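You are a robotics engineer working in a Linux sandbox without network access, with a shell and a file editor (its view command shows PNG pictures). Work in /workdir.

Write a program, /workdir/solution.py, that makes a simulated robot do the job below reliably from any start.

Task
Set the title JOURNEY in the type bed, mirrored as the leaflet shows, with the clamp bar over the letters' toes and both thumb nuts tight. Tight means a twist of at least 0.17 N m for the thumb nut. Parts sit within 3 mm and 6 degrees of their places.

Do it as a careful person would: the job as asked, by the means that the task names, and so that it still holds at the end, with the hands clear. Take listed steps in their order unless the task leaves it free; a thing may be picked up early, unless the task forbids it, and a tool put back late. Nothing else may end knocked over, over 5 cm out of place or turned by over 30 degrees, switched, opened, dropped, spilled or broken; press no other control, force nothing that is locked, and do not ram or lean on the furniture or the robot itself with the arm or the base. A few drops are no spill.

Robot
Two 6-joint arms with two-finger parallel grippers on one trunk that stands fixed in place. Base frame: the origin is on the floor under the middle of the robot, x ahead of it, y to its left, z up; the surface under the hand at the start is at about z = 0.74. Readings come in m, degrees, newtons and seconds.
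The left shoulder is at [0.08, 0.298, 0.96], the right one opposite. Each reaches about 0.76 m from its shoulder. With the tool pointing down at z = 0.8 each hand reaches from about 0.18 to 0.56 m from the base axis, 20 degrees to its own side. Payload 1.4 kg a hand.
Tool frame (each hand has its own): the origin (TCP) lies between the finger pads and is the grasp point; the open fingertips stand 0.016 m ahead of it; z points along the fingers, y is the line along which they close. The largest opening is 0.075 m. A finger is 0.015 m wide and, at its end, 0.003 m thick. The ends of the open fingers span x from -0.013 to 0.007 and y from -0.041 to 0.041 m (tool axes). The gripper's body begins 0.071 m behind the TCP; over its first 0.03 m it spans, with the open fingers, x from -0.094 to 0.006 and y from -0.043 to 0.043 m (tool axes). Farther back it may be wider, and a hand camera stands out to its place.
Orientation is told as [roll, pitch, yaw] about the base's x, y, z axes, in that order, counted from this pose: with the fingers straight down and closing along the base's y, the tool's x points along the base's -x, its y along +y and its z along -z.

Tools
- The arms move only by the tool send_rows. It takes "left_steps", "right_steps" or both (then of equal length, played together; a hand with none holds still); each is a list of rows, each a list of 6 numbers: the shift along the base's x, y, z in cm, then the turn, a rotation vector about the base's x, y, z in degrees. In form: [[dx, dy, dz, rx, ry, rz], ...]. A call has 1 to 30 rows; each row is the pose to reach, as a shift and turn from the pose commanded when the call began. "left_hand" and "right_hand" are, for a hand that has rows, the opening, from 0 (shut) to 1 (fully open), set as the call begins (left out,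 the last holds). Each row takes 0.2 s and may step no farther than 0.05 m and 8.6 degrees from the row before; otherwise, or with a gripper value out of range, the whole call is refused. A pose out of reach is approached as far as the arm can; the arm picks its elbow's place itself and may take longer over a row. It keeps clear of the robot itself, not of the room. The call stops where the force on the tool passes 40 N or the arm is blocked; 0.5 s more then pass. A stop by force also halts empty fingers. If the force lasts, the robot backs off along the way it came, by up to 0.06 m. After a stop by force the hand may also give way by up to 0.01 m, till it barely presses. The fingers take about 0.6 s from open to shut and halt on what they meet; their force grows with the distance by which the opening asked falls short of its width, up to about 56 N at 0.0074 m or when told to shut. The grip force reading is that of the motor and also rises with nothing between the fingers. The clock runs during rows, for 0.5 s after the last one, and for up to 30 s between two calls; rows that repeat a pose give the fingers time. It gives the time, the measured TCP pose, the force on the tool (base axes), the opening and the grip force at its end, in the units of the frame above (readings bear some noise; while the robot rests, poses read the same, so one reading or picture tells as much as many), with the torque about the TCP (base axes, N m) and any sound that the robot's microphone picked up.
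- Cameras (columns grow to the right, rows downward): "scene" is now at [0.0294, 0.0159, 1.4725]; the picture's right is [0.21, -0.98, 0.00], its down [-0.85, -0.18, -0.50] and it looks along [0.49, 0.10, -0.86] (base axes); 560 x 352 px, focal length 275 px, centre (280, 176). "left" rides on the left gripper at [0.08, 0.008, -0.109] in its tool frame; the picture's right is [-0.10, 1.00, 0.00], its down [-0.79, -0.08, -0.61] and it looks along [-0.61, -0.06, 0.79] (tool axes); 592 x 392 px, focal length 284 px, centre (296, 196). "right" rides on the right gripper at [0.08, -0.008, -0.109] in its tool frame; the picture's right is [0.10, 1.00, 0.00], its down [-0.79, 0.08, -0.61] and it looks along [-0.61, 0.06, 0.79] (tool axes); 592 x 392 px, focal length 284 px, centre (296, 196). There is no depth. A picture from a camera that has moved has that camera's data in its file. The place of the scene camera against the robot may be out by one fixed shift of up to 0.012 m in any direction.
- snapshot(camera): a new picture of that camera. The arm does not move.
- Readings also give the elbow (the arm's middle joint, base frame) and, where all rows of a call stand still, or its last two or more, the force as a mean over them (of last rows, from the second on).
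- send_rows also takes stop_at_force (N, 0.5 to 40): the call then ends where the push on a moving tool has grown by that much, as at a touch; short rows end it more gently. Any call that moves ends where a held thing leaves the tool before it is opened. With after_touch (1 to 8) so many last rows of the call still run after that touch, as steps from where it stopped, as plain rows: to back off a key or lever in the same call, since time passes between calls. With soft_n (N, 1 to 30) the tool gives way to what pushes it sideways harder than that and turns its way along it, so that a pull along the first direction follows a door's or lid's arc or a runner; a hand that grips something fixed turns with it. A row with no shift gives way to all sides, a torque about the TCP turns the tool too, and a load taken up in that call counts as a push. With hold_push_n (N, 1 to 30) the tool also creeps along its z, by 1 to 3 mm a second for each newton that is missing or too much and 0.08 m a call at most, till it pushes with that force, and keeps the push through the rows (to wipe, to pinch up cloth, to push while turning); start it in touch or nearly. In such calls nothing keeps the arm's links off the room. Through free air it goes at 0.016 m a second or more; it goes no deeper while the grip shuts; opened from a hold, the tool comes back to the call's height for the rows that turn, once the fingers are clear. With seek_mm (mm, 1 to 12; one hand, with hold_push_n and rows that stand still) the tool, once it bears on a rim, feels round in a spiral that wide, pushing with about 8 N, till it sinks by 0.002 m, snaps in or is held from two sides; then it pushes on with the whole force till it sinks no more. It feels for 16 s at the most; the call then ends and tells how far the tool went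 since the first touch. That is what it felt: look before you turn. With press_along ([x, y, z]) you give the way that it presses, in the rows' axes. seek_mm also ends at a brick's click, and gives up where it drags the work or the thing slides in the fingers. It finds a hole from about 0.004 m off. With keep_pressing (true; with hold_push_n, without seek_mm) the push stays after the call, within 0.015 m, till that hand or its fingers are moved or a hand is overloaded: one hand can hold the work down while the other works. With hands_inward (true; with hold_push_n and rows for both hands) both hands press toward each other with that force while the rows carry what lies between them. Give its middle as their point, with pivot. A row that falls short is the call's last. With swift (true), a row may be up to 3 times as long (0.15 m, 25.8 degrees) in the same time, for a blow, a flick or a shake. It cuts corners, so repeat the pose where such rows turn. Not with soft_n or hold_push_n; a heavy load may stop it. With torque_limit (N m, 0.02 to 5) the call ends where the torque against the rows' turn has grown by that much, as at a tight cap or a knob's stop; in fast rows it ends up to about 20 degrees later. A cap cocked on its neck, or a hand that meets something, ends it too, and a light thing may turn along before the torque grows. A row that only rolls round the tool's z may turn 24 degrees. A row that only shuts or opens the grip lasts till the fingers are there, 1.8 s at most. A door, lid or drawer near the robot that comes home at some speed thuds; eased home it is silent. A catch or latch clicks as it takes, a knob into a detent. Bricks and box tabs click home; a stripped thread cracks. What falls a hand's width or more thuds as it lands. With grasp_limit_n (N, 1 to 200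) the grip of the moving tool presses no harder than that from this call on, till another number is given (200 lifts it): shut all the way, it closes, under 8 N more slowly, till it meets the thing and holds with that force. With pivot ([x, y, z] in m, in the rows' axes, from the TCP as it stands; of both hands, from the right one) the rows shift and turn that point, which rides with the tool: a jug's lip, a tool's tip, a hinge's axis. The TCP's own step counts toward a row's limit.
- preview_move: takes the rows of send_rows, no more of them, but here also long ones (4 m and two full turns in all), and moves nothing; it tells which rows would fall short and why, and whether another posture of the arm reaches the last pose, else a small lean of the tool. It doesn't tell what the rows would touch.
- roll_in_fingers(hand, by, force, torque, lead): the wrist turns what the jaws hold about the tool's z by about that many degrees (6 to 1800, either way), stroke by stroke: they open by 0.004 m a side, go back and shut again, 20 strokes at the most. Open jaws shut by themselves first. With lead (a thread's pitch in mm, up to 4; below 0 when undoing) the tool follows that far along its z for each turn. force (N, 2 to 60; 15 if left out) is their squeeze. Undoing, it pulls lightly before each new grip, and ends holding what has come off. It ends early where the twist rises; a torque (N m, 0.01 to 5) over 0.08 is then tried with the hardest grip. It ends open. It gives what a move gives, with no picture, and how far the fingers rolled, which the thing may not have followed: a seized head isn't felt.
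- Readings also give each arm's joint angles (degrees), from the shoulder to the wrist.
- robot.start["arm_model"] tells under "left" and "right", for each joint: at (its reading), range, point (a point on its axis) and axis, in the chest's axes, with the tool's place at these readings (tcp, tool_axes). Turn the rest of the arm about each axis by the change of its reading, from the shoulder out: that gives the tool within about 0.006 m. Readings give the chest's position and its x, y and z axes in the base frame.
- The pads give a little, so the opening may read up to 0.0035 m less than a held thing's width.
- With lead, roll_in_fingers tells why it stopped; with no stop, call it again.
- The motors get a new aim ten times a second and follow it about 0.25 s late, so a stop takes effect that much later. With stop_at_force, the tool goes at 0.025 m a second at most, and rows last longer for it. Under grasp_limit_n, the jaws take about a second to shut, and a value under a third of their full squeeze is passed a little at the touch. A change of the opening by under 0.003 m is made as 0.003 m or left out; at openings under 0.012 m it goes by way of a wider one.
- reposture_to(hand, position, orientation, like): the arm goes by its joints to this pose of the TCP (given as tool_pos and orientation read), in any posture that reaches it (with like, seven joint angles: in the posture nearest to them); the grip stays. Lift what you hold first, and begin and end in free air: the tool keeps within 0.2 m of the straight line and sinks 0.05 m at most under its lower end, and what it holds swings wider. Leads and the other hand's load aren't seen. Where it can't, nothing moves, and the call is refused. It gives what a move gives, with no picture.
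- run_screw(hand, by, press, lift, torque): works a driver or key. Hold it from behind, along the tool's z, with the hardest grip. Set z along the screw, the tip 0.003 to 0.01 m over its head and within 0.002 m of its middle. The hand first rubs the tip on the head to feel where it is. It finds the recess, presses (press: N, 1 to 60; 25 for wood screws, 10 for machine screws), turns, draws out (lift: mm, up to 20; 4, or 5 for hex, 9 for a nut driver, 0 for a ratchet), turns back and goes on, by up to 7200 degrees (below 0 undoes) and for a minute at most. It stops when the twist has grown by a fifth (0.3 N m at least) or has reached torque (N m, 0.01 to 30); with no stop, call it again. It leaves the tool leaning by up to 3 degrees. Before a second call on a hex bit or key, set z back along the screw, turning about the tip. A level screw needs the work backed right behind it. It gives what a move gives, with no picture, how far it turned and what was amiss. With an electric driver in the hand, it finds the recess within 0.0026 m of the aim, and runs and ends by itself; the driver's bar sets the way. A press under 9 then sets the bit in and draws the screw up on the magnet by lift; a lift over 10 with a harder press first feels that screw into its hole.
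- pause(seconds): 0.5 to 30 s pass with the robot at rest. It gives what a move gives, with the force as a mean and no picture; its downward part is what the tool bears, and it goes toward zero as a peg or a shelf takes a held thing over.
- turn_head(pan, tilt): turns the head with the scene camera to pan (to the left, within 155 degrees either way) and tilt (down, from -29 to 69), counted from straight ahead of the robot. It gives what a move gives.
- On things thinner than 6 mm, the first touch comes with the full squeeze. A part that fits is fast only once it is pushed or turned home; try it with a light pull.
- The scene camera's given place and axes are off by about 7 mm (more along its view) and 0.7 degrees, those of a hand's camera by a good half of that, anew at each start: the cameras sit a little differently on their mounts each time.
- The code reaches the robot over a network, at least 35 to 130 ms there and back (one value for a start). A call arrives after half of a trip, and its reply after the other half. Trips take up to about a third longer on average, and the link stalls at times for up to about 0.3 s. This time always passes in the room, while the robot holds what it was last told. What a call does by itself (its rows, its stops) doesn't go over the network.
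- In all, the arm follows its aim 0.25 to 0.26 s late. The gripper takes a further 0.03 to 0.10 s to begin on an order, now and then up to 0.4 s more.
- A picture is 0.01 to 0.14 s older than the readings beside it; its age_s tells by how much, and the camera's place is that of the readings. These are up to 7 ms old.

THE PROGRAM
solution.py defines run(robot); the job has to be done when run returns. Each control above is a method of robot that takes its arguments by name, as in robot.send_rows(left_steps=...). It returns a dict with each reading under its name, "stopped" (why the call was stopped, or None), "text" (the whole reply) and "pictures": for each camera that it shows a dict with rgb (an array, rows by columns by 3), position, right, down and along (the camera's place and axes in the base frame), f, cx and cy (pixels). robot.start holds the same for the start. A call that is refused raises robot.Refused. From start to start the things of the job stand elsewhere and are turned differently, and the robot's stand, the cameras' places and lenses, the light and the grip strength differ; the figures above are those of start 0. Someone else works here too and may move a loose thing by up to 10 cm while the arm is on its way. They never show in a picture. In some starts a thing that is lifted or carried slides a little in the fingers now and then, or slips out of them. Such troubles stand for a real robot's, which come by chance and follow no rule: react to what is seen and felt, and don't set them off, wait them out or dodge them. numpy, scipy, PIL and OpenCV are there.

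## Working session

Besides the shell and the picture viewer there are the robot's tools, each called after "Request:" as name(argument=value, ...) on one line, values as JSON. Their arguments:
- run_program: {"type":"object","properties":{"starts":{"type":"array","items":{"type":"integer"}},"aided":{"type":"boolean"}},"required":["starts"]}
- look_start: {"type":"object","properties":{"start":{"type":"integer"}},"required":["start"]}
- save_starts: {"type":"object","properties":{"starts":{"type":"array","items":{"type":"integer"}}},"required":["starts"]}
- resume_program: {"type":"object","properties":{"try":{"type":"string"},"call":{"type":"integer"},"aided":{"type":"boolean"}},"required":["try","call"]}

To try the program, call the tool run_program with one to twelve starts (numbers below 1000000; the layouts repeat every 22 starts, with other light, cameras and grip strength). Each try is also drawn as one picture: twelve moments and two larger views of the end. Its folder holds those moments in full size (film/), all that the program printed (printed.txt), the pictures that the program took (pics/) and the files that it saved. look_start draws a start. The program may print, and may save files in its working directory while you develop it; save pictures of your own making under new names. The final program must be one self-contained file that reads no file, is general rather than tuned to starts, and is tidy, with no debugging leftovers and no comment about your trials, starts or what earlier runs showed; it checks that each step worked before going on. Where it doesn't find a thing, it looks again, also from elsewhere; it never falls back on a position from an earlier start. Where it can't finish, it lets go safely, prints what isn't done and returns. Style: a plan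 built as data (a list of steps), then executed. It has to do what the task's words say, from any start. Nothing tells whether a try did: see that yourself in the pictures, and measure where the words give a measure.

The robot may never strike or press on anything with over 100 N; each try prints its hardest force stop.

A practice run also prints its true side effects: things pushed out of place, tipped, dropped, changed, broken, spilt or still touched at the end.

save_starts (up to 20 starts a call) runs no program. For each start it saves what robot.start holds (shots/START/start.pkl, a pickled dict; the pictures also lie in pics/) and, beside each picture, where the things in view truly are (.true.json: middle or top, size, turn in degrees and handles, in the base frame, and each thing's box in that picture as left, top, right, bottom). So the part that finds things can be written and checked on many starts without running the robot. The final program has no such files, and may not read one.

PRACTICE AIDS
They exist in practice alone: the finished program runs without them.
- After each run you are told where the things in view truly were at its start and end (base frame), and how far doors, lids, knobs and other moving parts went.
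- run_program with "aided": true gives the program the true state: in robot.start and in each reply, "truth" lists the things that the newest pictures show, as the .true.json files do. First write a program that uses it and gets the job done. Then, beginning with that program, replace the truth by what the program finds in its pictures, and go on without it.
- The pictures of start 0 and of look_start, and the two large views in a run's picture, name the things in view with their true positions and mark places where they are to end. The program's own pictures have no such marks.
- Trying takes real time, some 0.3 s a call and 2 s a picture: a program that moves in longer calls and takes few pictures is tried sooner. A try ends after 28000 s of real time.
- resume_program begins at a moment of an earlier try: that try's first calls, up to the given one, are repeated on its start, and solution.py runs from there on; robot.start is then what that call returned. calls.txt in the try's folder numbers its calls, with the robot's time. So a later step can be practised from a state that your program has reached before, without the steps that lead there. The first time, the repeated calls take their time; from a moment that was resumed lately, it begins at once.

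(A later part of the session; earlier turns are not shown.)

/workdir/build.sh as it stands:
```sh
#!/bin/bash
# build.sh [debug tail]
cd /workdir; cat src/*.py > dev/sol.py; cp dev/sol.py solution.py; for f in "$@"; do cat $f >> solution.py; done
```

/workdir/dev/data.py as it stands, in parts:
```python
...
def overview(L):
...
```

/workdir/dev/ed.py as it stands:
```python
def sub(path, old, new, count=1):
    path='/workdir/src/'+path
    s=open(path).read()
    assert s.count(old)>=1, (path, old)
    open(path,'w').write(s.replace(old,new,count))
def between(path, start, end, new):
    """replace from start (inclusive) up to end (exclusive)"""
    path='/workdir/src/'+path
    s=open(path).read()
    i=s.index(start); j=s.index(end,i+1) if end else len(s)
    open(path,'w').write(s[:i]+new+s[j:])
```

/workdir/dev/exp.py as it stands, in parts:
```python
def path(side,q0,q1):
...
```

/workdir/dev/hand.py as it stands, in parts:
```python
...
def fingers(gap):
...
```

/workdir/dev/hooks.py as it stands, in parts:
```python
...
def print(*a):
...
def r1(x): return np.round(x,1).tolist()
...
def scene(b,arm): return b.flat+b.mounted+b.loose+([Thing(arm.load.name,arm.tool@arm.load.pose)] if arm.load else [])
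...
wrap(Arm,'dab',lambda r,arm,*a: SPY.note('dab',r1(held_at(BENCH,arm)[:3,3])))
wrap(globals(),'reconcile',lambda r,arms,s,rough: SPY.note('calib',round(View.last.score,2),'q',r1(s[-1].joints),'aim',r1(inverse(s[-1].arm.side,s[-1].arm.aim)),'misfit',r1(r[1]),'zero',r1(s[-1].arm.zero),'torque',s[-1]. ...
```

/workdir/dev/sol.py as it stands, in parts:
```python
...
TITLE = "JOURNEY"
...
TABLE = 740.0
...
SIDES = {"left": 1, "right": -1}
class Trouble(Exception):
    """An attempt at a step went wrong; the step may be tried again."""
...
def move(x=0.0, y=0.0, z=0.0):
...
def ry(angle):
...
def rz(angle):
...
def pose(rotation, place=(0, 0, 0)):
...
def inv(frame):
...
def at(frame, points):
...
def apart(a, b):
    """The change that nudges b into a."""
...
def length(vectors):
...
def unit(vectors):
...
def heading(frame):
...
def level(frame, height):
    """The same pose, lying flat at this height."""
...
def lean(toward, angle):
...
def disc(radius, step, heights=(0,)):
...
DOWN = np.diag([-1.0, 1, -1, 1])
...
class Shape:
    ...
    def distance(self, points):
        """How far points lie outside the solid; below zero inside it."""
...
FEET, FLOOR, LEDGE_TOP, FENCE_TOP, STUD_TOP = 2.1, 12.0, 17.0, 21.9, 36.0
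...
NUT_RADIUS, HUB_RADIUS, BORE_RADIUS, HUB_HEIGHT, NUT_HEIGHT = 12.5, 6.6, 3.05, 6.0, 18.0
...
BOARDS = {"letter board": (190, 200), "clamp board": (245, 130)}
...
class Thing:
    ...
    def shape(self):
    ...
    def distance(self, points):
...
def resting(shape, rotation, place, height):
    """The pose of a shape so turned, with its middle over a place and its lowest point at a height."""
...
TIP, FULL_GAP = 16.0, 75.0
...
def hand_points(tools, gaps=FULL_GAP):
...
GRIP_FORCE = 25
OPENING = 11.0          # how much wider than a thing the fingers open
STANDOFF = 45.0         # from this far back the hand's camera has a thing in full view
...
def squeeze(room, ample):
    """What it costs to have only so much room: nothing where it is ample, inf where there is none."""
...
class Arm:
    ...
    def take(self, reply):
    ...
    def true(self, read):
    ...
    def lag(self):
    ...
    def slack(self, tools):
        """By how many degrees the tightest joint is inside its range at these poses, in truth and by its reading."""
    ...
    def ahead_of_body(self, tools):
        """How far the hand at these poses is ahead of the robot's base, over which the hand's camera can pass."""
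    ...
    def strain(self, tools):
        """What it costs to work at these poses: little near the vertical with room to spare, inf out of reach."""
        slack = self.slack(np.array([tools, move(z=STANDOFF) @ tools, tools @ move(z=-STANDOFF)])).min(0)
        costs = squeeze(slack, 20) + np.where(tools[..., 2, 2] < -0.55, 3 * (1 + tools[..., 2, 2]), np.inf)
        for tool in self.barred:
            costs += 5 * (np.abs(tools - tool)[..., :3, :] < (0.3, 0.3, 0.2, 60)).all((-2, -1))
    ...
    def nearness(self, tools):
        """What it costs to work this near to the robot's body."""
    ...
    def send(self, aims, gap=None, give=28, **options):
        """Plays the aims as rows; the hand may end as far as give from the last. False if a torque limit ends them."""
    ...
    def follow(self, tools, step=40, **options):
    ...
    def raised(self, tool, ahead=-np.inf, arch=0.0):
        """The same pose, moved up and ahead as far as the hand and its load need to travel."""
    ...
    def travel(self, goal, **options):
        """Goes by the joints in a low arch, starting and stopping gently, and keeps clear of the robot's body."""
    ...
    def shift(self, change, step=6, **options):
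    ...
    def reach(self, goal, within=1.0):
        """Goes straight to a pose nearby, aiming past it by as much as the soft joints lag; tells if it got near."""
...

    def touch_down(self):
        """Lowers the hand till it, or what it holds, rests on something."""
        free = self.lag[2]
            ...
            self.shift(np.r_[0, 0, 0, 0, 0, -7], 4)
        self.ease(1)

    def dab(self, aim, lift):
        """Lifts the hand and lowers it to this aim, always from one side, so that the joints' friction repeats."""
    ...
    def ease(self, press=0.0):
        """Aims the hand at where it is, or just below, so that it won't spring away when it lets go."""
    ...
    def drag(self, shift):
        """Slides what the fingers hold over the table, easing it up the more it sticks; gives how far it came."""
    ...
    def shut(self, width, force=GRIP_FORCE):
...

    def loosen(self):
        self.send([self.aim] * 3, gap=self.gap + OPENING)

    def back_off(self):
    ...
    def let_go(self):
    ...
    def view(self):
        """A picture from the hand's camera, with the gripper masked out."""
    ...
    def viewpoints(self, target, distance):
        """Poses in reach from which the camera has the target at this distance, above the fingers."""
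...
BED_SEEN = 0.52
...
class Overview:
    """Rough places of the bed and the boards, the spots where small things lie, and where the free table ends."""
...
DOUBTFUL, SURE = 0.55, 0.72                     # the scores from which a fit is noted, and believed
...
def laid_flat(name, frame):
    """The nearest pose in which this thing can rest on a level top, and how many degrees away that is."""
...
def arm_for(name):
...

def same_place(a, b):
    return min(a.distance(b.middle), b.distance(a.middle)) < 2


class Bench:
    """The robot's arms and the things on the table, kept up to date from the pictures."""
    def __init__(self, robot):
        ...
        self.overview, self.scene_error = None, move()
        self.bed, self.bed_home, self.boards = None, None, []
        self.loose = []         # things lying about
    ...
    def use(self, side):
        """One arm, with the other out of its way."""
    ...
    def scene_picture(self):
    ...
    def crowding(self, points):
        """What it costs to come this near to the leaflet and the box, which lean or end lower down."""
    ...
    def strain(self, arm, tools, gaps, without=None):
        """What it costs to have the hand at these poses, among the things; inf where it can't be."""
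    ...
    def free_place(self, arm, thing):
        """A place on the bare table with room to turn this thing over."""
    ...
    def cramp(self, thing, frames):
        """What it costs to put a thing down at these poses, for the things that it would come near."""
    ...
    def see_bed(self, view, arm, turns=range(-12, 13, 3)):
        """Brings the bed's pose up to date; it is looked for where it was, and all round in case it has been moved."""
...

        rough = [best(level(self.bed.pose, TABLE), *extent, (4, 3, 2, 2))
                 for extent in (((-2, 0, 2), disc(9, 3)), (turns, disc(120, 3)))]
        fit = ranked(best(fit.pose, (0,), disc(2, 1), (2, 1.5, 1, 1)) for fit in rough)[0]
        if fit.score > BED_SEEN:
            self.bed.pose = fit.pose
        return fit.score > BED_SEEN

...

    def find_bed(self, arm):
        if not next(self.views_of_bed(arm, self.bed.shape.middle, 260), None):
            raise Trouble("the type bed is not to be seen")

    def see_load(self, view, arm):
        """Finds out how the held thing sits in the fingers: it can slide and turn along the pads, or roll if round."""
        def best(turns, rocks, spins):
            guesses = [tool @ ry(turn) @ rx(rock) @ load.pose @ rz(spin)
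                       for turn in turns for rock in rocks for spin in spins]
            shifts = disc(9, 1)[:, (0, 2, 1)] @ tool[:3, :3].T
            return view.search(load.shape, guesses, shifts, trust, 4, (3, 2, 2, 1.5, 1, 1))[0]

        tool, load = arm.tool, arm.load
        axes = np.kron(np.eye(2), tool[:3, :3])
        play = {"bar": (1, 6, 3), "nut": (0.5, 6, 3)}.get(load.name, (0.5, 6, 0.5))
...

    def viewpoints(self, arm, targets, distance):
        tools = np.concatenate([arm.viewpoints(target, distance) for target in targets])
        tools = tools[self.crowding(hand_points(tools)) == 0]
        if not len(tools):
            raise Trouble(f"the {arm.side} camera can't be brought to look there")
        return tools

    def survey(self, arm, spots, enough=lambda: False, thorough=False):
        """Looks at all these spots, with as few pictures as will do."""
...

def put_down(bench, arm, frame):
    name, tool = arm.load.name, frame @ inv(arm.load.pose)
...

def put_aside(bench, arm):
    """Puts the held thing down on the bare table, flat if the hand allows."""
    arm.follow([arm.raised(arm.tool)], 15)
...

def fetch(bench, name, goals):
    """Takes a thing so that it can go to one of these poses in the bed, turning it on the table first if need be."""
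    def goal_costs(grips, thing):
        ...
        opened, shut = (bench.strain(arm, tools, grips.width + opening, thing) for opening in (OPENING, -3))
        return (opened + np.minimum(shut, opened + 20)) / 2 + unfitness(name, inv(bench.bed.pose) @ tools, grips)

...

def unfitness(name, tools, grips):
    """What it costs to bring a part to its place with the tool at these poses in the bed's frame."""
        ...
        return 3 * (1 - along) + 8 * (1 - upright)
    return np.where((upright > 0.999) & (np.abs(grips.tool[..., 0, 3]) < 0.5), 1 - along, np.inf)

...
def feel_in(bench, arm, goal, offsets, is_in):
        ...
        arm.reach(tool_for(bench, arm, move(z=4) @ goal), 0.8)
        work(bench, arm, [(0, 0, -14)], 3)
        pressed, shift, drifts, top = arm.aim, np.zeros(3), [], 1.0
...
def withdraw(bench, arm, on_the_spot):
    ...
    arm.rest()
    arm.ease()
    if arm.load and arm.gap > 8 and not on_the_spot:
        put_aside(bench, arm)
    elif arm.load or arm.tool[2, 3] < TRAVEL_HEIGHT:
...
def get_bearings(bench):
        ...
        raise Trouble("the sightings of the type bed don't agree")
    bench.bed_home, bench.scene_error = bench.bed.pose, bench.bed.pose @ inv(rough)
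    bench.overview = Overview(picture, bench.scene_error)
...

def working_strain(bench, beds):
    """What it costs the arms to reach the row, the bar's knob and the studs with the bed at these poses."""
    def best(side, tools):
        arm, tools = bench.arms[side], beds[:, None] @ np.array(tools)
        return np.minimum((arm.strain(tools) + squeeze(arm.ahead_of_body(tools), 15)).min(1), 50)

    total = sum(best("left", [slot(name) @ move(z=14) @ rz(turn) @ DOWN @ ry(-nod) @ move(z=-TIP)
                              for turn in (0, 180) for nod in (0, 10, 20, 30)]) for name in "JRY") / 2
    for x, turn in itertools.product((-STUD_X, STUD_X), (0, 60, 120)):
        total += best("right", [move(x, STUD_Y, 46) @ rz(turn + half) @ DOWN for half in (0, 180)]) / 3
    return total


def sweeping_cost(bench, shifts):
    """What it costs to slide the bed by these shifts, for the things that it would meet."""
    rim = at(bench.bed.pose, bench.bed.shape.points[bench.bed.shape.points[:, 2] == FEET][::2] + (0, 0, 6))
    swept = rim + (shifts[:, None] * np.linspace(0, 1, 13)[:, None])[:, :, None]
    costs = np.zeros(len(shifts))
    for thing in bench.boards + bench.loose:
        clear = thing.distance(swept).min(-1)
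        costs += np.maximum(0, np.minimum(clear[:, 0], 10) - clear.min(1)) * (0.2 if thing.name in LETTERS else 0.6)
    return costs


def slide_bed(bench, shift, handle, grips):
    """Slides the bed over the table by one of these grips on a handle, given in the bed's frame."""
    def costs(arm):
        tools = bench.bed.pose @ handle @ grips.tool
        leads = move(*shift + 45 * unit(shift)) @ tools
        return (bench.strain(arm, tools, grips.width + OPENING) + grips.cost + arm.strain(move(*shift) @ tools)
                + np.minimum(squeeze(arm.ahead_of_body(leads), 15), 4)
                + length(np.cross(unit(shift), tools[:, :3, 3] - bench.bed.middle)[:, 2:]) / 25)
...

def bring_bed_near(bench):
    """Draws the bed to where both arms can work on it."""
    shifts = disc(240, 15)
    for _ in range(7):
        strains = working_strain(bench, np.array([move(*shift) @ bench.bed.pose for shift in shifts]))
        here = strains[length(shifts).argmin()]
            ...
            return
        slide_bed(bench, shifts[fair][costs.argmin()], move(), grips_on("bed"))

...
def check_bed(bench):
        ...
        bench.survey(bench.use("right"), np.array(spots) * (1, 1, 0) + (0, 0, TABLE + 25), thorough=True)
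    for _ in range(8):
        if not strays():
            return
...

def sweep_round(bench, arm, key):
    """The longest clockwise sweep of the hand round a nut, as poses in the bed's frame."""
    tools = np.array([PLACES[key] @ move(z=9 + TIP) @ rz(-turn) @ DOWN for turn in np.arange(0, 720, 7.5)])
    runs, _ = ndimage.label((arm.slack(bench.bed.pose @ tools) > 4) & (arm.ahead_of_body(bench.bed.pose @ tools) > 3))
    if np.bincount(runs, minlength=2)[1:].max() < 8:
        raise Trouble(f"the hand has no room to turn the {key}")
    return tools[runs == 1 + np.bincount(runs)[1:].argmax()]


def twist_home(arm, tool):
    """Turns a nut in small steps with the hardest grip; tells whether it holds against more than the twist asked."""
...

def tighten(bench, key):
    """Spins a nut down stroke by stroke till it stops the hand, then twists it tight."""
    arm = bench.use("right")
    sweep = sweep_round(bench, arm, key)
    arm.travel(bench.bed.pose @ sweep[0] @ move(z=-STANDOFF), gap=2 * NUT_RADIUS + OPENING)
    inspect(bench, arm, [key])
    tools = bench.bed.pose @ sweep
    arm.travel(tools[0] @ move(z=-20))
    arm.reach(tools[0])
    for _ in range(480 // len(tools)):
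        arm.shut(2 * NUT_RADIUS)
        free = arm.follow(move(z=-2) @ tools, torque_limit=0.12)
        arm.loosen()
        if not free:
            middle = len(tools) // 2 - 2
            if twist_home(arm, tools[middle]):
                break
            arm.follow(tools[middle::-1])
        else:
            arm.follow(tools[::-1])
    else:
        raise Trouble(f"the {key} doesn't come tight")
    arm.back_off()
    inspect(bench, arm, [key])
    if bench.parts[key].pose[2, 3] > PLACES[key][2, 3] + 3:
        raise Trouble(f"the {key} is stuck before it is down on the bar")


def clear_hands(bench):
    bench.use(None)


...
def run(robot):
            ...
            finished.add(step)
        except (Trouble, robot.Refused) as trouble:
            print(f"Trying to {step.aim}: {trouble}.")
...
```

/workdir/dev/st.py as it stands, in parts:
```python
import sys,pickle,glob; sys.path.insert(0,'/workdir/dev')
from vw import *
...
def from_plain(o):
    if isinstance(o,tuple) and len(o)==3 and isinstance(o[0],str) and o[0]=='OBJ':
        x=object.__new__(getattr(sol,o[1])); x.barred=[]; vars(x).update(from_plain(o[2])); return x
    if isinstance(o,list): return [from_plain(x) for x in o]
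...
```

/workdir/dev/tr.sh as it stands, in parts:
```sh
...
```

```bash
cd /workdir; cat > /tmp/e2.py <<'EOF'
import sys; sys.path.insert(0,'/workdir/dev')
from ed import *
A,D,E_,H,I,J,K=[f+'.py' for f in 'a_geometry d_arm e_calibration h_bench i_grips j_handling k_steps'.split()]
# strain: steep leans allowed at a price
sub(D,'''        costs = squeeze(slack, 20) + np.where(tools[..., 2, 2] < -0.55, 3 * (1 + tools[..., 2, 2]), np.inf)
''','''        costs = squeeze(slack, 20) + np.interp(-tools[..., 2, 2], (0.3, 0.55, 1), (15, 1.35, 0), left=np.inf)
''')
sub(D,'''    def loosen(self):
        self.send([self.aim] * 3, gap=self.gap + OPENING)
''','''    def loosen(self, width=0):
        self.send([self.aim] * 3, gap=max(self.gap, width) + OPENING)
''')
# bench
sub(H,'''    return min(a.distance(b.middle), b.distance(a.middle)) < 2
''','''    return min(a.distance(b.middle), b.distance(a.middle)) < 2 or a.name == b.name == "bar"
''')
sub(H,'''def same_place(a, b):
''','''def same_place(a, b):
    """Whether two sightings can't both be right: things don't overlap, and there is only one bar."""
''')
sub(H,"self.bed, self.bed_home, self.boards = None, None, []","self.bed, self.boards = None, []")
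sub(K,"    bench.bed_home, bench.scene_error = bench.bed.pose, bench.bed.pose @ inv(rough)","    bench.scene_error = bench.bed.pose @ inv(rough)")
between(H,'        rough = [best(level(self.bed.pose, TABLE)','        if fit.score > BED_SEEN:','''        rough = [best(level(self.bed.pose, TABLE), *extent, (4, 3, 2, 2))
                 for extent in (((-2, 0, 2), disc(9, 3)), (turns, disc(120, 3)))]
        fits = [best(fit.pose, (0,), disc(2, 1), (2, 1.5, 1, 1)) for fit in rough]
        fits.append(best(self.bed.pose, (0,), disc(0, 1), (3, 2, 2, 1.5, 1, 1)))
        fit = max(fits, key=lambda fit: fit.evidence - 4 * min(8, length(apart(fit.pose, self.bed.pose)[3:])))
''')
between(H,'    def find_bed(self, arm):','    def see_load','''    def find_bed(self, arm):
        """Looks for the bed with a hand's camera where it was, and then where the scene camera shows it."""
        def found():
            return next(self.views_of_bed(arm, self.bed.shape.middle, 260), None)

        if found():
            return
        for thing in Overview(self.scene_picture(), self.scene_error).things:
            if thing.name == "bed":
                self.bed.pose = thing.pose @ rz(180 * (thing.pose[:3, 0] @ self.bed.pose[:3, 0] < 0))
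        if not found():
            raise Trouble("the type bed is not to be seen")

''')
between(H,'    def viewpoints(self, arm, targets, distance):','    def survey','''    def viewpoints(self, arm, targets, distance):
        for farther in (0, 20, 50):
            tools = np.concatenate([arm.viewpoints(target, distance + farther) for target in targets])
            if (free := self.crowding(hand_points(tools)) == 0).any():
                return tools[free]
        raise Trouble(f"the {arm.side} camera can't be brought to look there")

''')
# putting down
between(J,'def put_down(bench, arm, frame):','def fetch(','''def put_down(bench, arm, wanted=None):
    """Puts the held thing on the bare table: turned as wanted if the hand allows, else flat, else as it comes."""
    arm.follow([arm.raised(arm.tool)], 15)
    load, place = arm.load, bench.free_place(arm, arm.load)
    flat = [laid_flat(load.name, tool @ load.pose)[0] for tool in (arm.tool, DOWN)]
    ways = [(rz(turn) @ way, cost) for way, cost in zip(flat + [DOWN @ load.pose], (8, 10, 18))
            for turn in range(0, 360, 15)]
    if wanted is not None:
        ways += [(lean(toward, slant) @ rz(turn) @ laid_flat(load.name, wanted)[0], slant / 10 + abs(turn) / 15)
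                 for toward in range(0, 360, 45) for slant in (0, 7, 14, 21) for turn in (-15, 0, 15)]
    drops = np.array([resting(load.shape, way, place, TABLE) for way, _ in ways])
    tools = drops @ inv(load.pose)
    costs = np.minimum(bench.strain(arm, tools, arm.gap + OPENING) + [cost for _, cost in ways],
                       arm.strain(tools) + 200 + 100 * tools[:, 2, 2])
    best = (costs + bench.cramp(load, drops)).argmin()
    arm.travel(move(z=20) @ tools[best])
    arm.reach(move(z=4) @ tools[best], 2)
    arm.touch_down()
    arm.let_go()
    bench.loose.append(Thing(load.name, laid_flat(load.name, drops[best])[0], SURE))


def rake(bench, thing):
    """Draws a thing that no grip can get at toward a free place, under the tips of the shut fingers."""
    def costs(arm):
        return bench.strain(arm, tools, 0) + arm.strain(move(z=-12) @ tools)

    top = move(*thing.middle[:2], at(thing.pose, thing.shape.corners)[:, 2].max() + 9)
    tools = np.array([top @ lean(toward, -away) @ rz(turn) @ DOWN @ move(z=-TIP) for toward in range(0, 360, 15)
                      for away in range(0, 75, 8) for turn in range(0, 360, 30)])
    arm = bench.use(min(SIDES, key=lambda side: costs(bench.arms[side]).min()))
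    if np.isinf(costs(arm).min()):
        thing.score = DOUBTFUL
        raise Trouble(f"neither hand can get at the {thing.name}")
    tool, way = tools[costs(arm).argmin()], (bench.free_place(arm, thing) - thing.middle) * (1, 1, 0)
    arm.travel(move(z=20) @ tool, gap=0, grasp_limit_n=GRIP_FORCE)
    arm.reach(tool)
    arm.touch_down(7)
    arm.shift(np.r_[0, 0, 0, 50 * unit(way)], give=50)
    arm.follow([move(z=STANDOFF) @ arm.tool], 10)
    bench.loose.remove(thing)
    bench.survey(arm, np.array([thing.middle + 30 * unit(way)]), thorough=True)


def clear_away(bench, thing):
    """Takes a thing by any grip, with whichever hand can get at it, and puts it on the bare table."""
    for side in sorted(SIDES, key=lambda side: side != arm_for(thing.name)):
        if plan := plan_grip(bench, bench.arms[side], thing, 0 * grips_on(thing.name).cost):
            arm = bench.use(side)
            if take(bench, arm, thing, *plan[:2]):
                put_down(bench, arm)
            return
    rake(bench, thing)


''')
sub(J,'        put_aside(bench, arm)\n','        put_down(bench, arm)\n')
sub(D,'''    def touch_down(self):
        """Lowers the hand till it, or what it holds, rests on something."""''','''    def touch_down(self, press=1):
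        """Lowers the hand till it, or what it holds, rests on something."""''')
sub(D,'''        self.ease(1)

    def dab''','''        self.ease(press)

    def dab''')
sub(J,"    return np.where((upright > 0.999) & (np.abs(grips.tool[..., 0, 3]) < 0.5), 1 - along, np.inf)",
      "    return 1 - along + 12 * (1 - upright)")
sub(J,"def unfitness(name, tools, grips):","def unfitness(name, tools):")
sub(J,"unfitness(name, inv(bench.bed.pose) @ tools, grips)","unfitness(name, inv(bench.bed.pose) @ tools)")
sub(J,"work(bench, arm, [(0, 0, -14)], 3)","work(bench, arm, [(0, 0, -16 - arm.lag[2])], 3)")
# steps
between(K,'def working_strain','def slide_bed','''def working_strain(bench, beds):
    """What it costs the arms to set the row and the nuts, and to turn these, with the bed at these poses."""
    def best(side, place, turns, nods=(0, 10, 20, 30)):
        arm = bench.arms[side]
        tools = beds[:, None] @ np.array([place @ rz(turn) @ DOWN @ ry(-nod) @ move(z=-TIP)
                                          for turn in turns for nod in nods])
        return np.minimum((arm.strain(tools) + arm.nearness(tools)).min(1), 50)

    total = sum(best("left", PLACES[name] @ move(z=14), (0, 180)) for name in "JRY") / 2
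    for key in NUTS:
        total += best("right", PLACES[key] @ move(z=14), range(0, 360, 30)) / 2
        total += np.min([sum(best(side, PLACES[key] @ move(z=5), (turn, turn + 180), [0]) for turn in (0, 60, 120))
                         for side in SIDES], 0) / 5
    return total


def sweeping_cost(bench, shifts):
    """What it costs to slide the bed by these shifts, for the things that it would push along."""
    ways = shifts[:, None, None] * np.linspace(0, 1, 17)[:, None, None]
    costs = np.zeros(len(shifts))
    for thing in bench.boards + bench.loose:
        outline = at(thing.pose, thing.shape.points[::7]) * (1, 1, 0) + (0, 0, TABLE + FLOOR / 2)
        clear = bench.bed.distance(outline - ways).min(-1)
        pushed = np.maximum.accumulate(clear < np.minimum(clear[:, :1] - 0.5, 6), 1).mean(1) * length(shifts)
        costs += (pushed / 10) ** 2 * (0.3 if thing.name in (*TITLE, "bar", "nut") else 1)
    return costs


''')
sub(K,"+ np.minimum(squeeze(arm.ahead_of_body(leads), 15), 4)","+ np.minimum(arm.nearness(leads), 4)")
sub(K,'''    for _ in range(7):
        strains =''','''    for _ in range(8):
        strains =''')
sub(K,'''        slide_bed(bench, shifts[fair][costs.argmin()], move(), grips_on("bed"))''','''        shift = shifts[fair][costs.argmin()]
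        slide_bed(bench, shift * min(1, 110 / length(shift)))''')
between(K,'def slide_bed','def bring_bed_near','''def slide_bed(bench, shift):
    """Slides the bed over the table by its rear fence."""
    def costs(arm):
        return (bench.strain(arm, tools, grips.width + OPENING) + grips.cost + arm.strain(move(*shift) @ tools)
                + np.minimum(arm.nearness(move(*shift + 45 * unit(shift)) @ tools), 4)
                + length(np.cross(unit(shift), tools[:, :3, 3] - bench.bed.middle)[:, 2:]) / 25)

    grips = grips_on("bed")
    tools = bench.bed.pose @ grips.tool
    arm = bench.use(min(SIDES, key=lambda side: costs(bench.arms[side]).min()))
    if np.isinf(costs(arm).min()):
        raise Trouble("neither hand can get a grip on the type bed")
    grip = grips.pick(costs(arm).argmin())
    arm.travel(bench.bed.pose @ grip.tool @ move(z=-STANDOFF), gap=grip.width + OPENING)
    if not bench.see_bed(arm.view(), arm):
        bench.find_bed(arm)
        raise Trouble("the type bed isn't where it was")
    arm.reach(bench.bed.pose @ grip.tool @ move(z=-22), 1.5)
    arm.reach(bench.bed.pose @ grip.tool)
    arm.shut(grip.width, 200)
    bench.bed.pose = level(move(*arm.drag(shift)) @ bench.bed.pose, TABLE)
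    arm.let_go()
    bench.find_bed(arm)


''')
between(K,'def sweep_round','def twist_home','''def sweep_round(bench, arm, key):
    """The longest clockwise sweep of a hand round a nut, as poses in the bed's frame, and how good it is."""
    sweep = np.array([PLACES[key] @ move(z=9 + TIP) @ rz(-turn) @ DOWN for turn in np.arange(0, 720, 7.5)])
    tools = bench.bed.pose @ sweep
    runs, _ = ndimage.label((arm.slack(tools) > 4) & (arm.ahead_of_body(tools) > 3))
    longest = runs == 1 + np.bincount(runs, minlength=2)[1:].argmax()
    return sweep[longest], (1 / (2 + arm.strain(tools) + arm.nearness(tools)))[longest].sum()


''')
sub(K,'''    arm.ease()
    arm.loosen()
    return np.sort''','''    arm.ease()
    arm.loosen(2 * NUT_RADIUS)
    return np.sort''')
between(K,'def tighten(bench, key):','def clear_hands','''def tighten(bench, key):
    """Spins a nut down stroke by stroke till it stops the hand, then twists it tight."""
    def is_down():
        return bench.parts[key].pose[2, 3] < PLACES[key][2, 3] + 3

    arm = bench.use(max(SIDES, key=lambda side: sweep_round(bench, bench.arms[side], key)[1]))
    sweep, _ = sweep_round(bench, arm, key)
    if len(sweep) < 8:
        raise Trouble(f"neither hand has room to turn the {key}")
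    arm.travel(bench.bed.pose @ sweep[0] @ move(z=-STANDOFF), gap=2 * NUT_RADIUS + OPENING)
    inspect(bench, arm, [key])
    tools = bench.bed.pose @ sweep
    arm.travel(tools[0] @ move(z=-20))
    for _ in range(480 // len(tools)):
        arm.reach(tools[0], 1.5)
        arm.shut(2 * NUT_RADIUS)
        free = arm.follow(move(z=-2) @ tools, torque_limit=0.12)
        arm.loosen(2 * NUT_RADIUS)
        middle = len(tools) // 2 - 2
        if not free and twist_home(arm, tools[middle]):
            break
        arm.follow(tools[::-1] if free else tools[middle::-1])
    else:
        raise Trouble(f"the {key} doesn't come tight")
    arm.back_off()
    inspect(bench, arm, [key], from_here=False)
    if not is_down():
        raise Trouble(f"the {key} is stuck before it is down on the bar")


''')
sub(K,"except (Trouble, robot.Refused) as trouble:","except (Trouble, robot.Refused, ValueError) as trouble:")
EOF
python3 /tmp/e2.py && ./build.sh && W=170 dev/tr.sh 029_start74 686 693; W=170 dev/tr.sh 029_start74 700 742 | grep -v "# part\|twist\|3r\[0.0, 0.0, 0.0, 0.0, 0.0[0-9], -2.5"
```

```text
686 5r[0.06, -0.16, -2.0, 0.05, 0.08, 0.21] [0.2784, -0.1233, 0.8146] [-0.3, -0.5, 0.7] 0.0361 
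687 2r[0.0, 0.0, -0.58, 0.0, -0.0, -0.0] [0.2774, -0.1241, 0.8084] [-0.5, -1.0, -0.2] 0.0361 
688 5r[0.03, -0.05, -2.14, -0.18, 0.28, -0.22] [0.2778, -0.1254, 0.7868] [0.1, -0.4, 0.3] 0.0361 
   # reach miss [-0.3, 0.2, 0.1, 0.1, -0.7, -0.1] lag [0.1, 0.1, -0.4, 0.2, 0.2, -1.1]
689 3r[0.0, 0.0, 0.0, 0.0, 0.0, 0.0] grasp_limit_n=25 right_hand=0.0 [0.2783, -0.1247, 0.7869] [0.2, -0.3, 0.4] 0.0241 
690 15r[0.04, -0.2, 0.0, -0.08, 2.79, -104.73] torque_limit=0.12 [0.2932, -0.1166, 0.7875] [2.3, 0.6, 0.5] 0.0 stopped in row 11 (right hand): the held thing left the too
   # PRINT Trying to tighten the second nut: the right arm was held up (stopped in row 11 (right hand): the held thing left the tool).
691 pause seconds=0.5 [0.295, -0.1158, 0.7875] [-0.3, 0.8, -0.4] 0.0 
692 1r[0.05, 0.01, -0.01, 0.0, 0.0, 0.0] [0.2214, 0.5308, 0.9495] [-0.9, -0.5, -0.5] 0.0364 
693 pause seconds=0.5 [0.295, -0.1158, 0.7875] [0.1, 0.1, -0.8] 0.0 
   # bed True 0.69 [357.3, -73.5, 739.0] 25.1 0.1  
   # STEP 13 check the row under the bar
701 5r[0.0, -0.02, -0.01, 0.0, -0.0, -0.0] [0.3483, -0.053, 0.8206] [-0.1, -1.3, 0.8] 0.0109 
   # bed True 0.69 [357.3, -73.5, 739.3] 25.09 0.13  
   # STEP 17 tighten the second nut
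703 10r[-7.11, -7.12, 1.37, -0.08, 0.06, -4.91] right_hand=0.48 [0.2765, -0.1239, 0.8325] [0.8, 0.4, -1.0] 0.0361 
   # bed True 0.75 [357.3, -74.1, 738.5] 25.31 0.04  
705 5r[0.05, -0.1, -2.03, 0.09, 0.12, 0.22] [0.278, -0.1233, 0.8139] [0.2, -0.4, 1.0] 0.0361 
706 2r[0.0, 0.0, -0.55, 0.0, -0.0, -0.0] [0.2778, -0.1236, 0.8085] [-0.1, 0.9, 0.5] 0.0361 
707 5r[-0.03, -0.06, -2.12, -0.04, 0.25, -0.02] [0.277, -0.124, 0.7876] [0.0, 0.2, 0.7] 0.0361 
   # reach miss [0.1, 0.0, -0.1, -0.5, 0.2, 0.3] lag [-0.2, 0.2, 0.1, 0.2, -0.9, -1.4]
708 3r[0.0, 0.0, 0.0, 0.0, 0.0, 0.0] grasp_limit_n=25 right_hand=0.0 [0.2778, -0.1243, 0.7866] [-1.6, 0.1, 0.0] 0.0241 
709 15r[0.1, -0.19, -0.02, -0.19, 2.93, -104.92] torque_limit=0.12 [0.2856, -0.1112, 0.7877] [1.6, 1.8, -0.1] 0.0137 stopped in row 8 (right hand): the torque grew by the
710 3r[0.0, 0.0, 0.0, 0.0, 0.0, 0.0] right_hand=0.329 [0.2826, -0.1134, 0.7877] [-1.0, -0.3, 0.0] 0.0249 
711 6r[-0.73, -1.51, -0.02, -2.41, 3.4, -33.26] [0.2771, -0.1294, 0.7874] [0.6, 0.5, 0.0] 0.0252 
712 2r[0.08, 0.22, 0.01, 0.06, -0.62, -0.11] [0.276, -0.1285, 0.7872] [0.5, 0.3, 0.5] 0.0252 
713 2r[0.16, 0.15, 0.02, 0.17, -0.53, 0.17] [0.2767, -0.128, 0.7872] [-0.3, -0.5, 0.0] 0.0249 
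714 2r[0.11, 0.12, 0.02, 0.08, -0.42, 0.17] [0.2776, -0.1268, 0.7867] [0.5, -0.3, -0.3] 0.0252 
715 2r[0.05, 0.03, 0.06, 0.13, -0.03, 0.1] [0.2788, -0.1273, 0.787] [-0.6, -0.1, -0.5] 0.0249 
716 2r[-0.04, 0.07, 0.04, 0.14, 0.07, 0.04] [0.278, -0.1267, 0.7871] [1.1, 0.5, -0.7] 0.0252 
   # reach miss [-0.2, -0.1, 0.2, -0.3, -0.4, -0.4] lag [0.8, -1.4, 0.2, 3.9, 6.3, 1.8]
717 3r[0.0, 0.0, 0.0, 0.07, 0.11, -2.5] [0.2784, -0.1272, 0.7879] [-1.2, -0.7, -1.0] 0.0252 
718 3r[0.0, 0.0, 0.0, 0.07, 0.11, -2.5] [0.2792, -0.1271, 0.788] [0.4, 0.7, 0.4] 0.0252 
719 3r[0.0, 0.0, 0.0, 0.0, 0.0, 0.0] grasp_limit_n=200 right_hand=0.0 [0.2791, -0.1271, 0.788] [0.6, 0.1, 0.3] 0.0238 
720 3r[0.0, 0.0, 0.0, 0.07, 0.11, -2.5] [0.279, -0.127, 0.788] [1.8, -1.4, 0.4] 0.0238 
721 3r[0.0, 0.0, 0.0, 0.07, 0.11, -2.5] [0.2793, -0.1273, 0.788] [1.2, -1.5, 0.4] 0.0238 
722 3r[0.0, 0.0, 0.0, 0.07, 0.11, -2.5] [0.2792, -0.1272, 0.788] [1.5, -0.2, -0.2] 0.0238 
723 3r[0.0, 0.0, 0.0, 0.07, 0.11, -2.5] [0.2793, -0.1272, 0.788] [1.1, -1.4, 1.3] 0.0238 
724 3r[0.0, 0.0, 0.0, 0.07, 0.11, -2.5] [0.2794, -0.1273, 0.788] [1.7, -0.6, 0.4] 0.0238 
725 3r[0.0, 0.0, 0.0, 0.07, 0.11, -2.5] [0.2792, -0.1272, 0.7881] [0.9, -0.6, 0.1] 0.0238 
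726 3r[0.0, 0.0, 0.0, 0.07, 0.11, -2.5] [0.2793, -0.127, 0.7881] [0.9, -0.3, 1.6] 0.0235 
727 3r[0.0, 0.0, 0.0, 0.07, 0.11, -2.5] [0.2796, -0.1268, 0.7881] [1.0, -0.9, 0.5] 0.0232 
728 3r[0.0, 0.0, 0.0, 0.07, 0.11, -2.5] [0.2798, -0.1265, 0.7883] [0.8, 0.5, 0.9] 0.023 
729 3r[0.0, 0.0, 0.0, 0.07, 0.11, -2.5] [0.2802, -0.1264, 0.7884] [0.7, 0.2, 0.8] 0.0224 
730 3r[0.0, 0.0, 0.0, 0.07, 0.11, -2.5] [0.2808, -0.127, 0.7882] [0.1, -1.2, 0.3] 0.0221 
731 3r[0.0, 0.0, 0.0, 0.07, 0.11, -2.5] [0.281, -0.1271, 0.7883] [0.6, 0.0, -0.2] 0.0221 
732 3r[0.0, 0.0, 0.0, 0.07, 0.11, -2.5] [0.2813, -0.1274, 0.7883] [1.0, -1.3, 0.0] 0.0221 
733 3r[0.0, 0.0, 0.0, 0.07, 0.11, -2.5] [0.2815, -0.1277, 0.7884] [1.0, 0.1, -1.0] 0.0221 
734 1r[-0.04, -0.73, -0.05, -0.1, 0.48, 3.49] [0.2816, -0.1284, 0.7887] [-0.2, 2.7, -0.8] 0.0221 
735 3r[0.0, 0.0, 0.0, 0.0, 0.0, 0.0] right_hand=0.441 [0.2791, -0.1325, 0.7883] [-0.8, -0.7, 0.3] 0.0333 
736 5r[-0.2, -0.55, 4.52, 0.24, 1.21, 0.0] [0.2759, -0.1393, 0.8323] [-0.1, -0.7, -0.6] 0.0333 
   # bed True 0.72 [358.2, -74.0, 737.4] 25.22 0.07  
   # STEP 18 check the whole
738 15r[5.31, 4.64, -0.32, -0.17, -3.74, 90.43] [0.3302, -0.0932, 0.8318] [1.8, 1.7, -0.4] 0.0333 
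739 6r[1.63, 3.44, -1.24, -0.08, -1.0, 27.83] [0.3459, -0.0592, 0.8187] [-0.1, 1.3, -0.1] 0.0333 
   # bed True 0.69 [357.8, -74.1, 738.9] 24.98 0.1  
   # STEP 19 take the hands away
741 15r[3.41, -30.72, 7.14, -0.6, 1.26, -88.89] [0.3795, -0.3674, 0.8872] [1.3, 0.6, 0.1] 0.0333 
742 14r[-16.3, -17.03, 6.07, -0.02, 0.98, -82.05] [0.217, -0.5357, 0.9485] [1.6, -0.4, 0.9] 0.0333 
   # PRINT Done.
```

```bash
cd /workdir; cat > /tmp/e3.py <<'EOF'
import sys; sys.path.insert(0,'/workdir/dev')
from ed import *
K='k_steps.py'
between(K,'''    tools = bench.bed.pose @ sweep
    arm.travel(tools[0] @ move(z=-20))''','def clear_hands','''    tools, middle, stopped = bench.bed.pose @ sweep, len(sweep) // 2 - 2, is_down()
    arm.travel(tools[0] @ move(z=-20))
    arm.reach(tools[0])
    for _ in range(480 // len(tools)):
        if not stopped:
            arm.shut(2 * NUT_RADIUS)
            stopped = not arm.follow(move(z=-2) @ tools, torque_limit=0.12)
            arm.loosen(2 * NUT_RADIUS)
        if stopped and twist_home(arm, tools[middle]):
            break
        arm.follow(tools[middle::-1] if stopped else tools[::-1])
        stopped = False
    else:
        raise Trouble(f"the {key} doesn't come tight")
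    arm.back_off()
    for from_here in (True, False):
        inspect(bench, arm, [key], from_here)
        if is_down():
            return
    raise Trouble(f"the {key} is stuck before it is down on the bar")


''')
EOF
python3 /tmp/e3.py; sed -i "s/r1(s\[-1\].joints)/r1(inverse(s[-1].arm.side,s[-1].read))/; s/'zero',r1(s\[-1\].arm.zero)/'zero',r1(s[-1].arm.zero),r1(s[-1].arm.offset[:3,3])/" dev/hooks.py; sed -i 's/x.barred=\[\];/x.barred=[]; x.offset=np.eye(4);/' dev/st.py; ./build.sh
cat > /tmp/t12.py <<'EOF'
import sys,json; sys.path.insert(0,'/workdir/dev')
from vw import *
class R: pass
for st in range(22):
    r=R(); r.start=pickle.load(open(f'/workdir/shots/{st}/start.pkl','rb'))
    b=Bench(r)
    T=json.load(open(glob.glob(f'/workdir/shots/{st}/pics/*scene.true.json')[0]))['things']
    if st==0: print([t['name'] for t in T])
    def P(t): return move(1000*t['centre'][0],1000*t['centre'][1],TABLE)@rz(t['yaw'])
    b.bed=Thing('bed',P([t for t in T if t['name']=='type bed'][0]))
    b.overview=Overview(r.start['pictures']['scene'],move())
    b.boards=[t for t in b.overview.things if t.name in BOARDS]
    b.loose=[Thing({'wood letter':'letter 20 wide','clamp bar':'bar','thumb nut':'nut'}[t['name']],P(t)) for t in T if t['name'] in ('wood letter','clamp bar','thumb nut')]
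    t0=time.time()
    shifts=disc(240,15)
    s=working_strain(b,np.array([move(*x)@b.bed.pose for x in shifts])); here=s[length(shifts).argmin()]
    fair=s<=here; sw=sweeping_cost(b,shifts[fair]); c=s[fair]+sw+length(shifts[fair])/100; i=c.argmin()
    print(st,r1(b.bed.pose[:2,3]),round(heading(b.bed.pose)),len(b.boards),'here %.1f'%here,'best',shifts[fair][i][:2],'strain %.1f sweep %.1f'%(s[fair][i],sw[i]),'min %.1f'%s.min(),'stay' if here<c.min()+1 else '',round(time.time()-t0,1))
EOF
OMP_NUM_THREADS=1 python3 /tmp/t12.py
```

```text
['type bed', 'wood letter', 'wood letter', 'wood letter', 'wood letter', 'wood letter', 'wood letter', 'wood letter', 'clamp bar', 'thumb nut', 'thumb nut', 'spare letter', 'spare letter', 'letter board', 'clamp board']
0 [434.0, 50.0] -65 2 here 0.8 best [-15   0] strain 0.3 sweep 0.0 min 0.0 stay 4.3
1 [429.0, -84.0] 170 2 here 21.1 best [-75   0] strain 0.3 sweep 0.0 min 0.1  3.7
2 [441.0, -11.0] 86 2 here 0.4 best [0 0] strain 0.4 sweep 0.0 min 0.0 stay 3.7
3 [395.0, -48.0] -177 2 here 20.5 best [-45 -30] strain 0.2 sweep 0.0 min 0.2  3.5
4 [452.0, 89.0] -79 2 here 11.6 best [-30 -15] strain 0.3 sweep 0.0 min 0.0  3.9
5 [477.0, -13.0] 103 2 here 20.6 best [-30   0] strain 0.4 sweep 0.0 min 0.0  4.0
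6 [396.0, 27.0] -85 2 here 0.1 best [0 0] strain 0.1 sweep 0.0 min 0.0 stay 3.3
7 [540.0, 9.0] 172 1 here 80.5 best [-195   30] strain 0.3 sweep 0.0 min 0.1  4.4
8 [475.0, -8.0] 22 2 here 31.2 best [-120   45] strain 0.2 sweep 0.0 min 0.1  4.2
9 [478.0, -69.0] 142 2 here 45.9 best [-90  15] strain 0.2 sweep 0.0 min 0.0  4.2
10 [484.0, 65.0] 167 2 here 55.2 best [-135   15] strain 0.1 sweep 0.0 min 0.1  4.4
11 [463.0, -51.0] 144 2 here 21.0 best [-75   0] strain 0.3 sweep 0.0 min 0.0  3.9
12 [461.0, 32.0] 168 2 here 30.7 best [-105   45] strain 0.2 sweep 0.0 min 0.2  3.6
13 [418.0, -42.0] 38 2 here 30.1 best [-75  15] strain 0.1 sweep 0.0 min 0.0  3.8
14 [421.0, -123.0] 85 2 here 2.5 best [-30   0] strain 0.3 sweep 0.0 min 0.0  3.6
15 [496.0, -23.0] -171 2 here 80.3 best [-150  -60] strain 0.2 sweep 0.0 min 0.2  4.4
16 [443.0, -60.0] -162 2 here 32.2 best [-90 -30] strain 0.3 sweep 0.0 min 0.1  3.7
17 [443.0, 127.0] 176 1 here 45.2 best [-75 -15] strain 0.2 sweep 0.0 min 0.1  3.3
18 [409.0, -94.0] 84 2 here 1.1 best [-30   0] strain 0.2 sweep 0.0 min 0.0 stay 3.1
19 [438.0, -96.0] -154 2 here 95.5 best [-90  15] strain 0.2 sweep 0.0 min 0.1  4.4
20 [454.0, -21.0] -2 2 here 30.4 best [-90 -60] strain 0.2 sweep 0.0 min 0.1  3.3
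21 [478.0, 30.0] -59 1 here 20.7 best [-45 -30] strain 0.2 sweep 0.0 min 0.0  3.6
```

```bash
cd /workdir; : > /tmp/opt.py; ./build.sh dev/hooks.py /tmp/opt.py; rm -rf src_033; cp -r src src_033; python3 -c "import ast;ast.parse(open('solution.py').read())"
```

```text
(no output)
```

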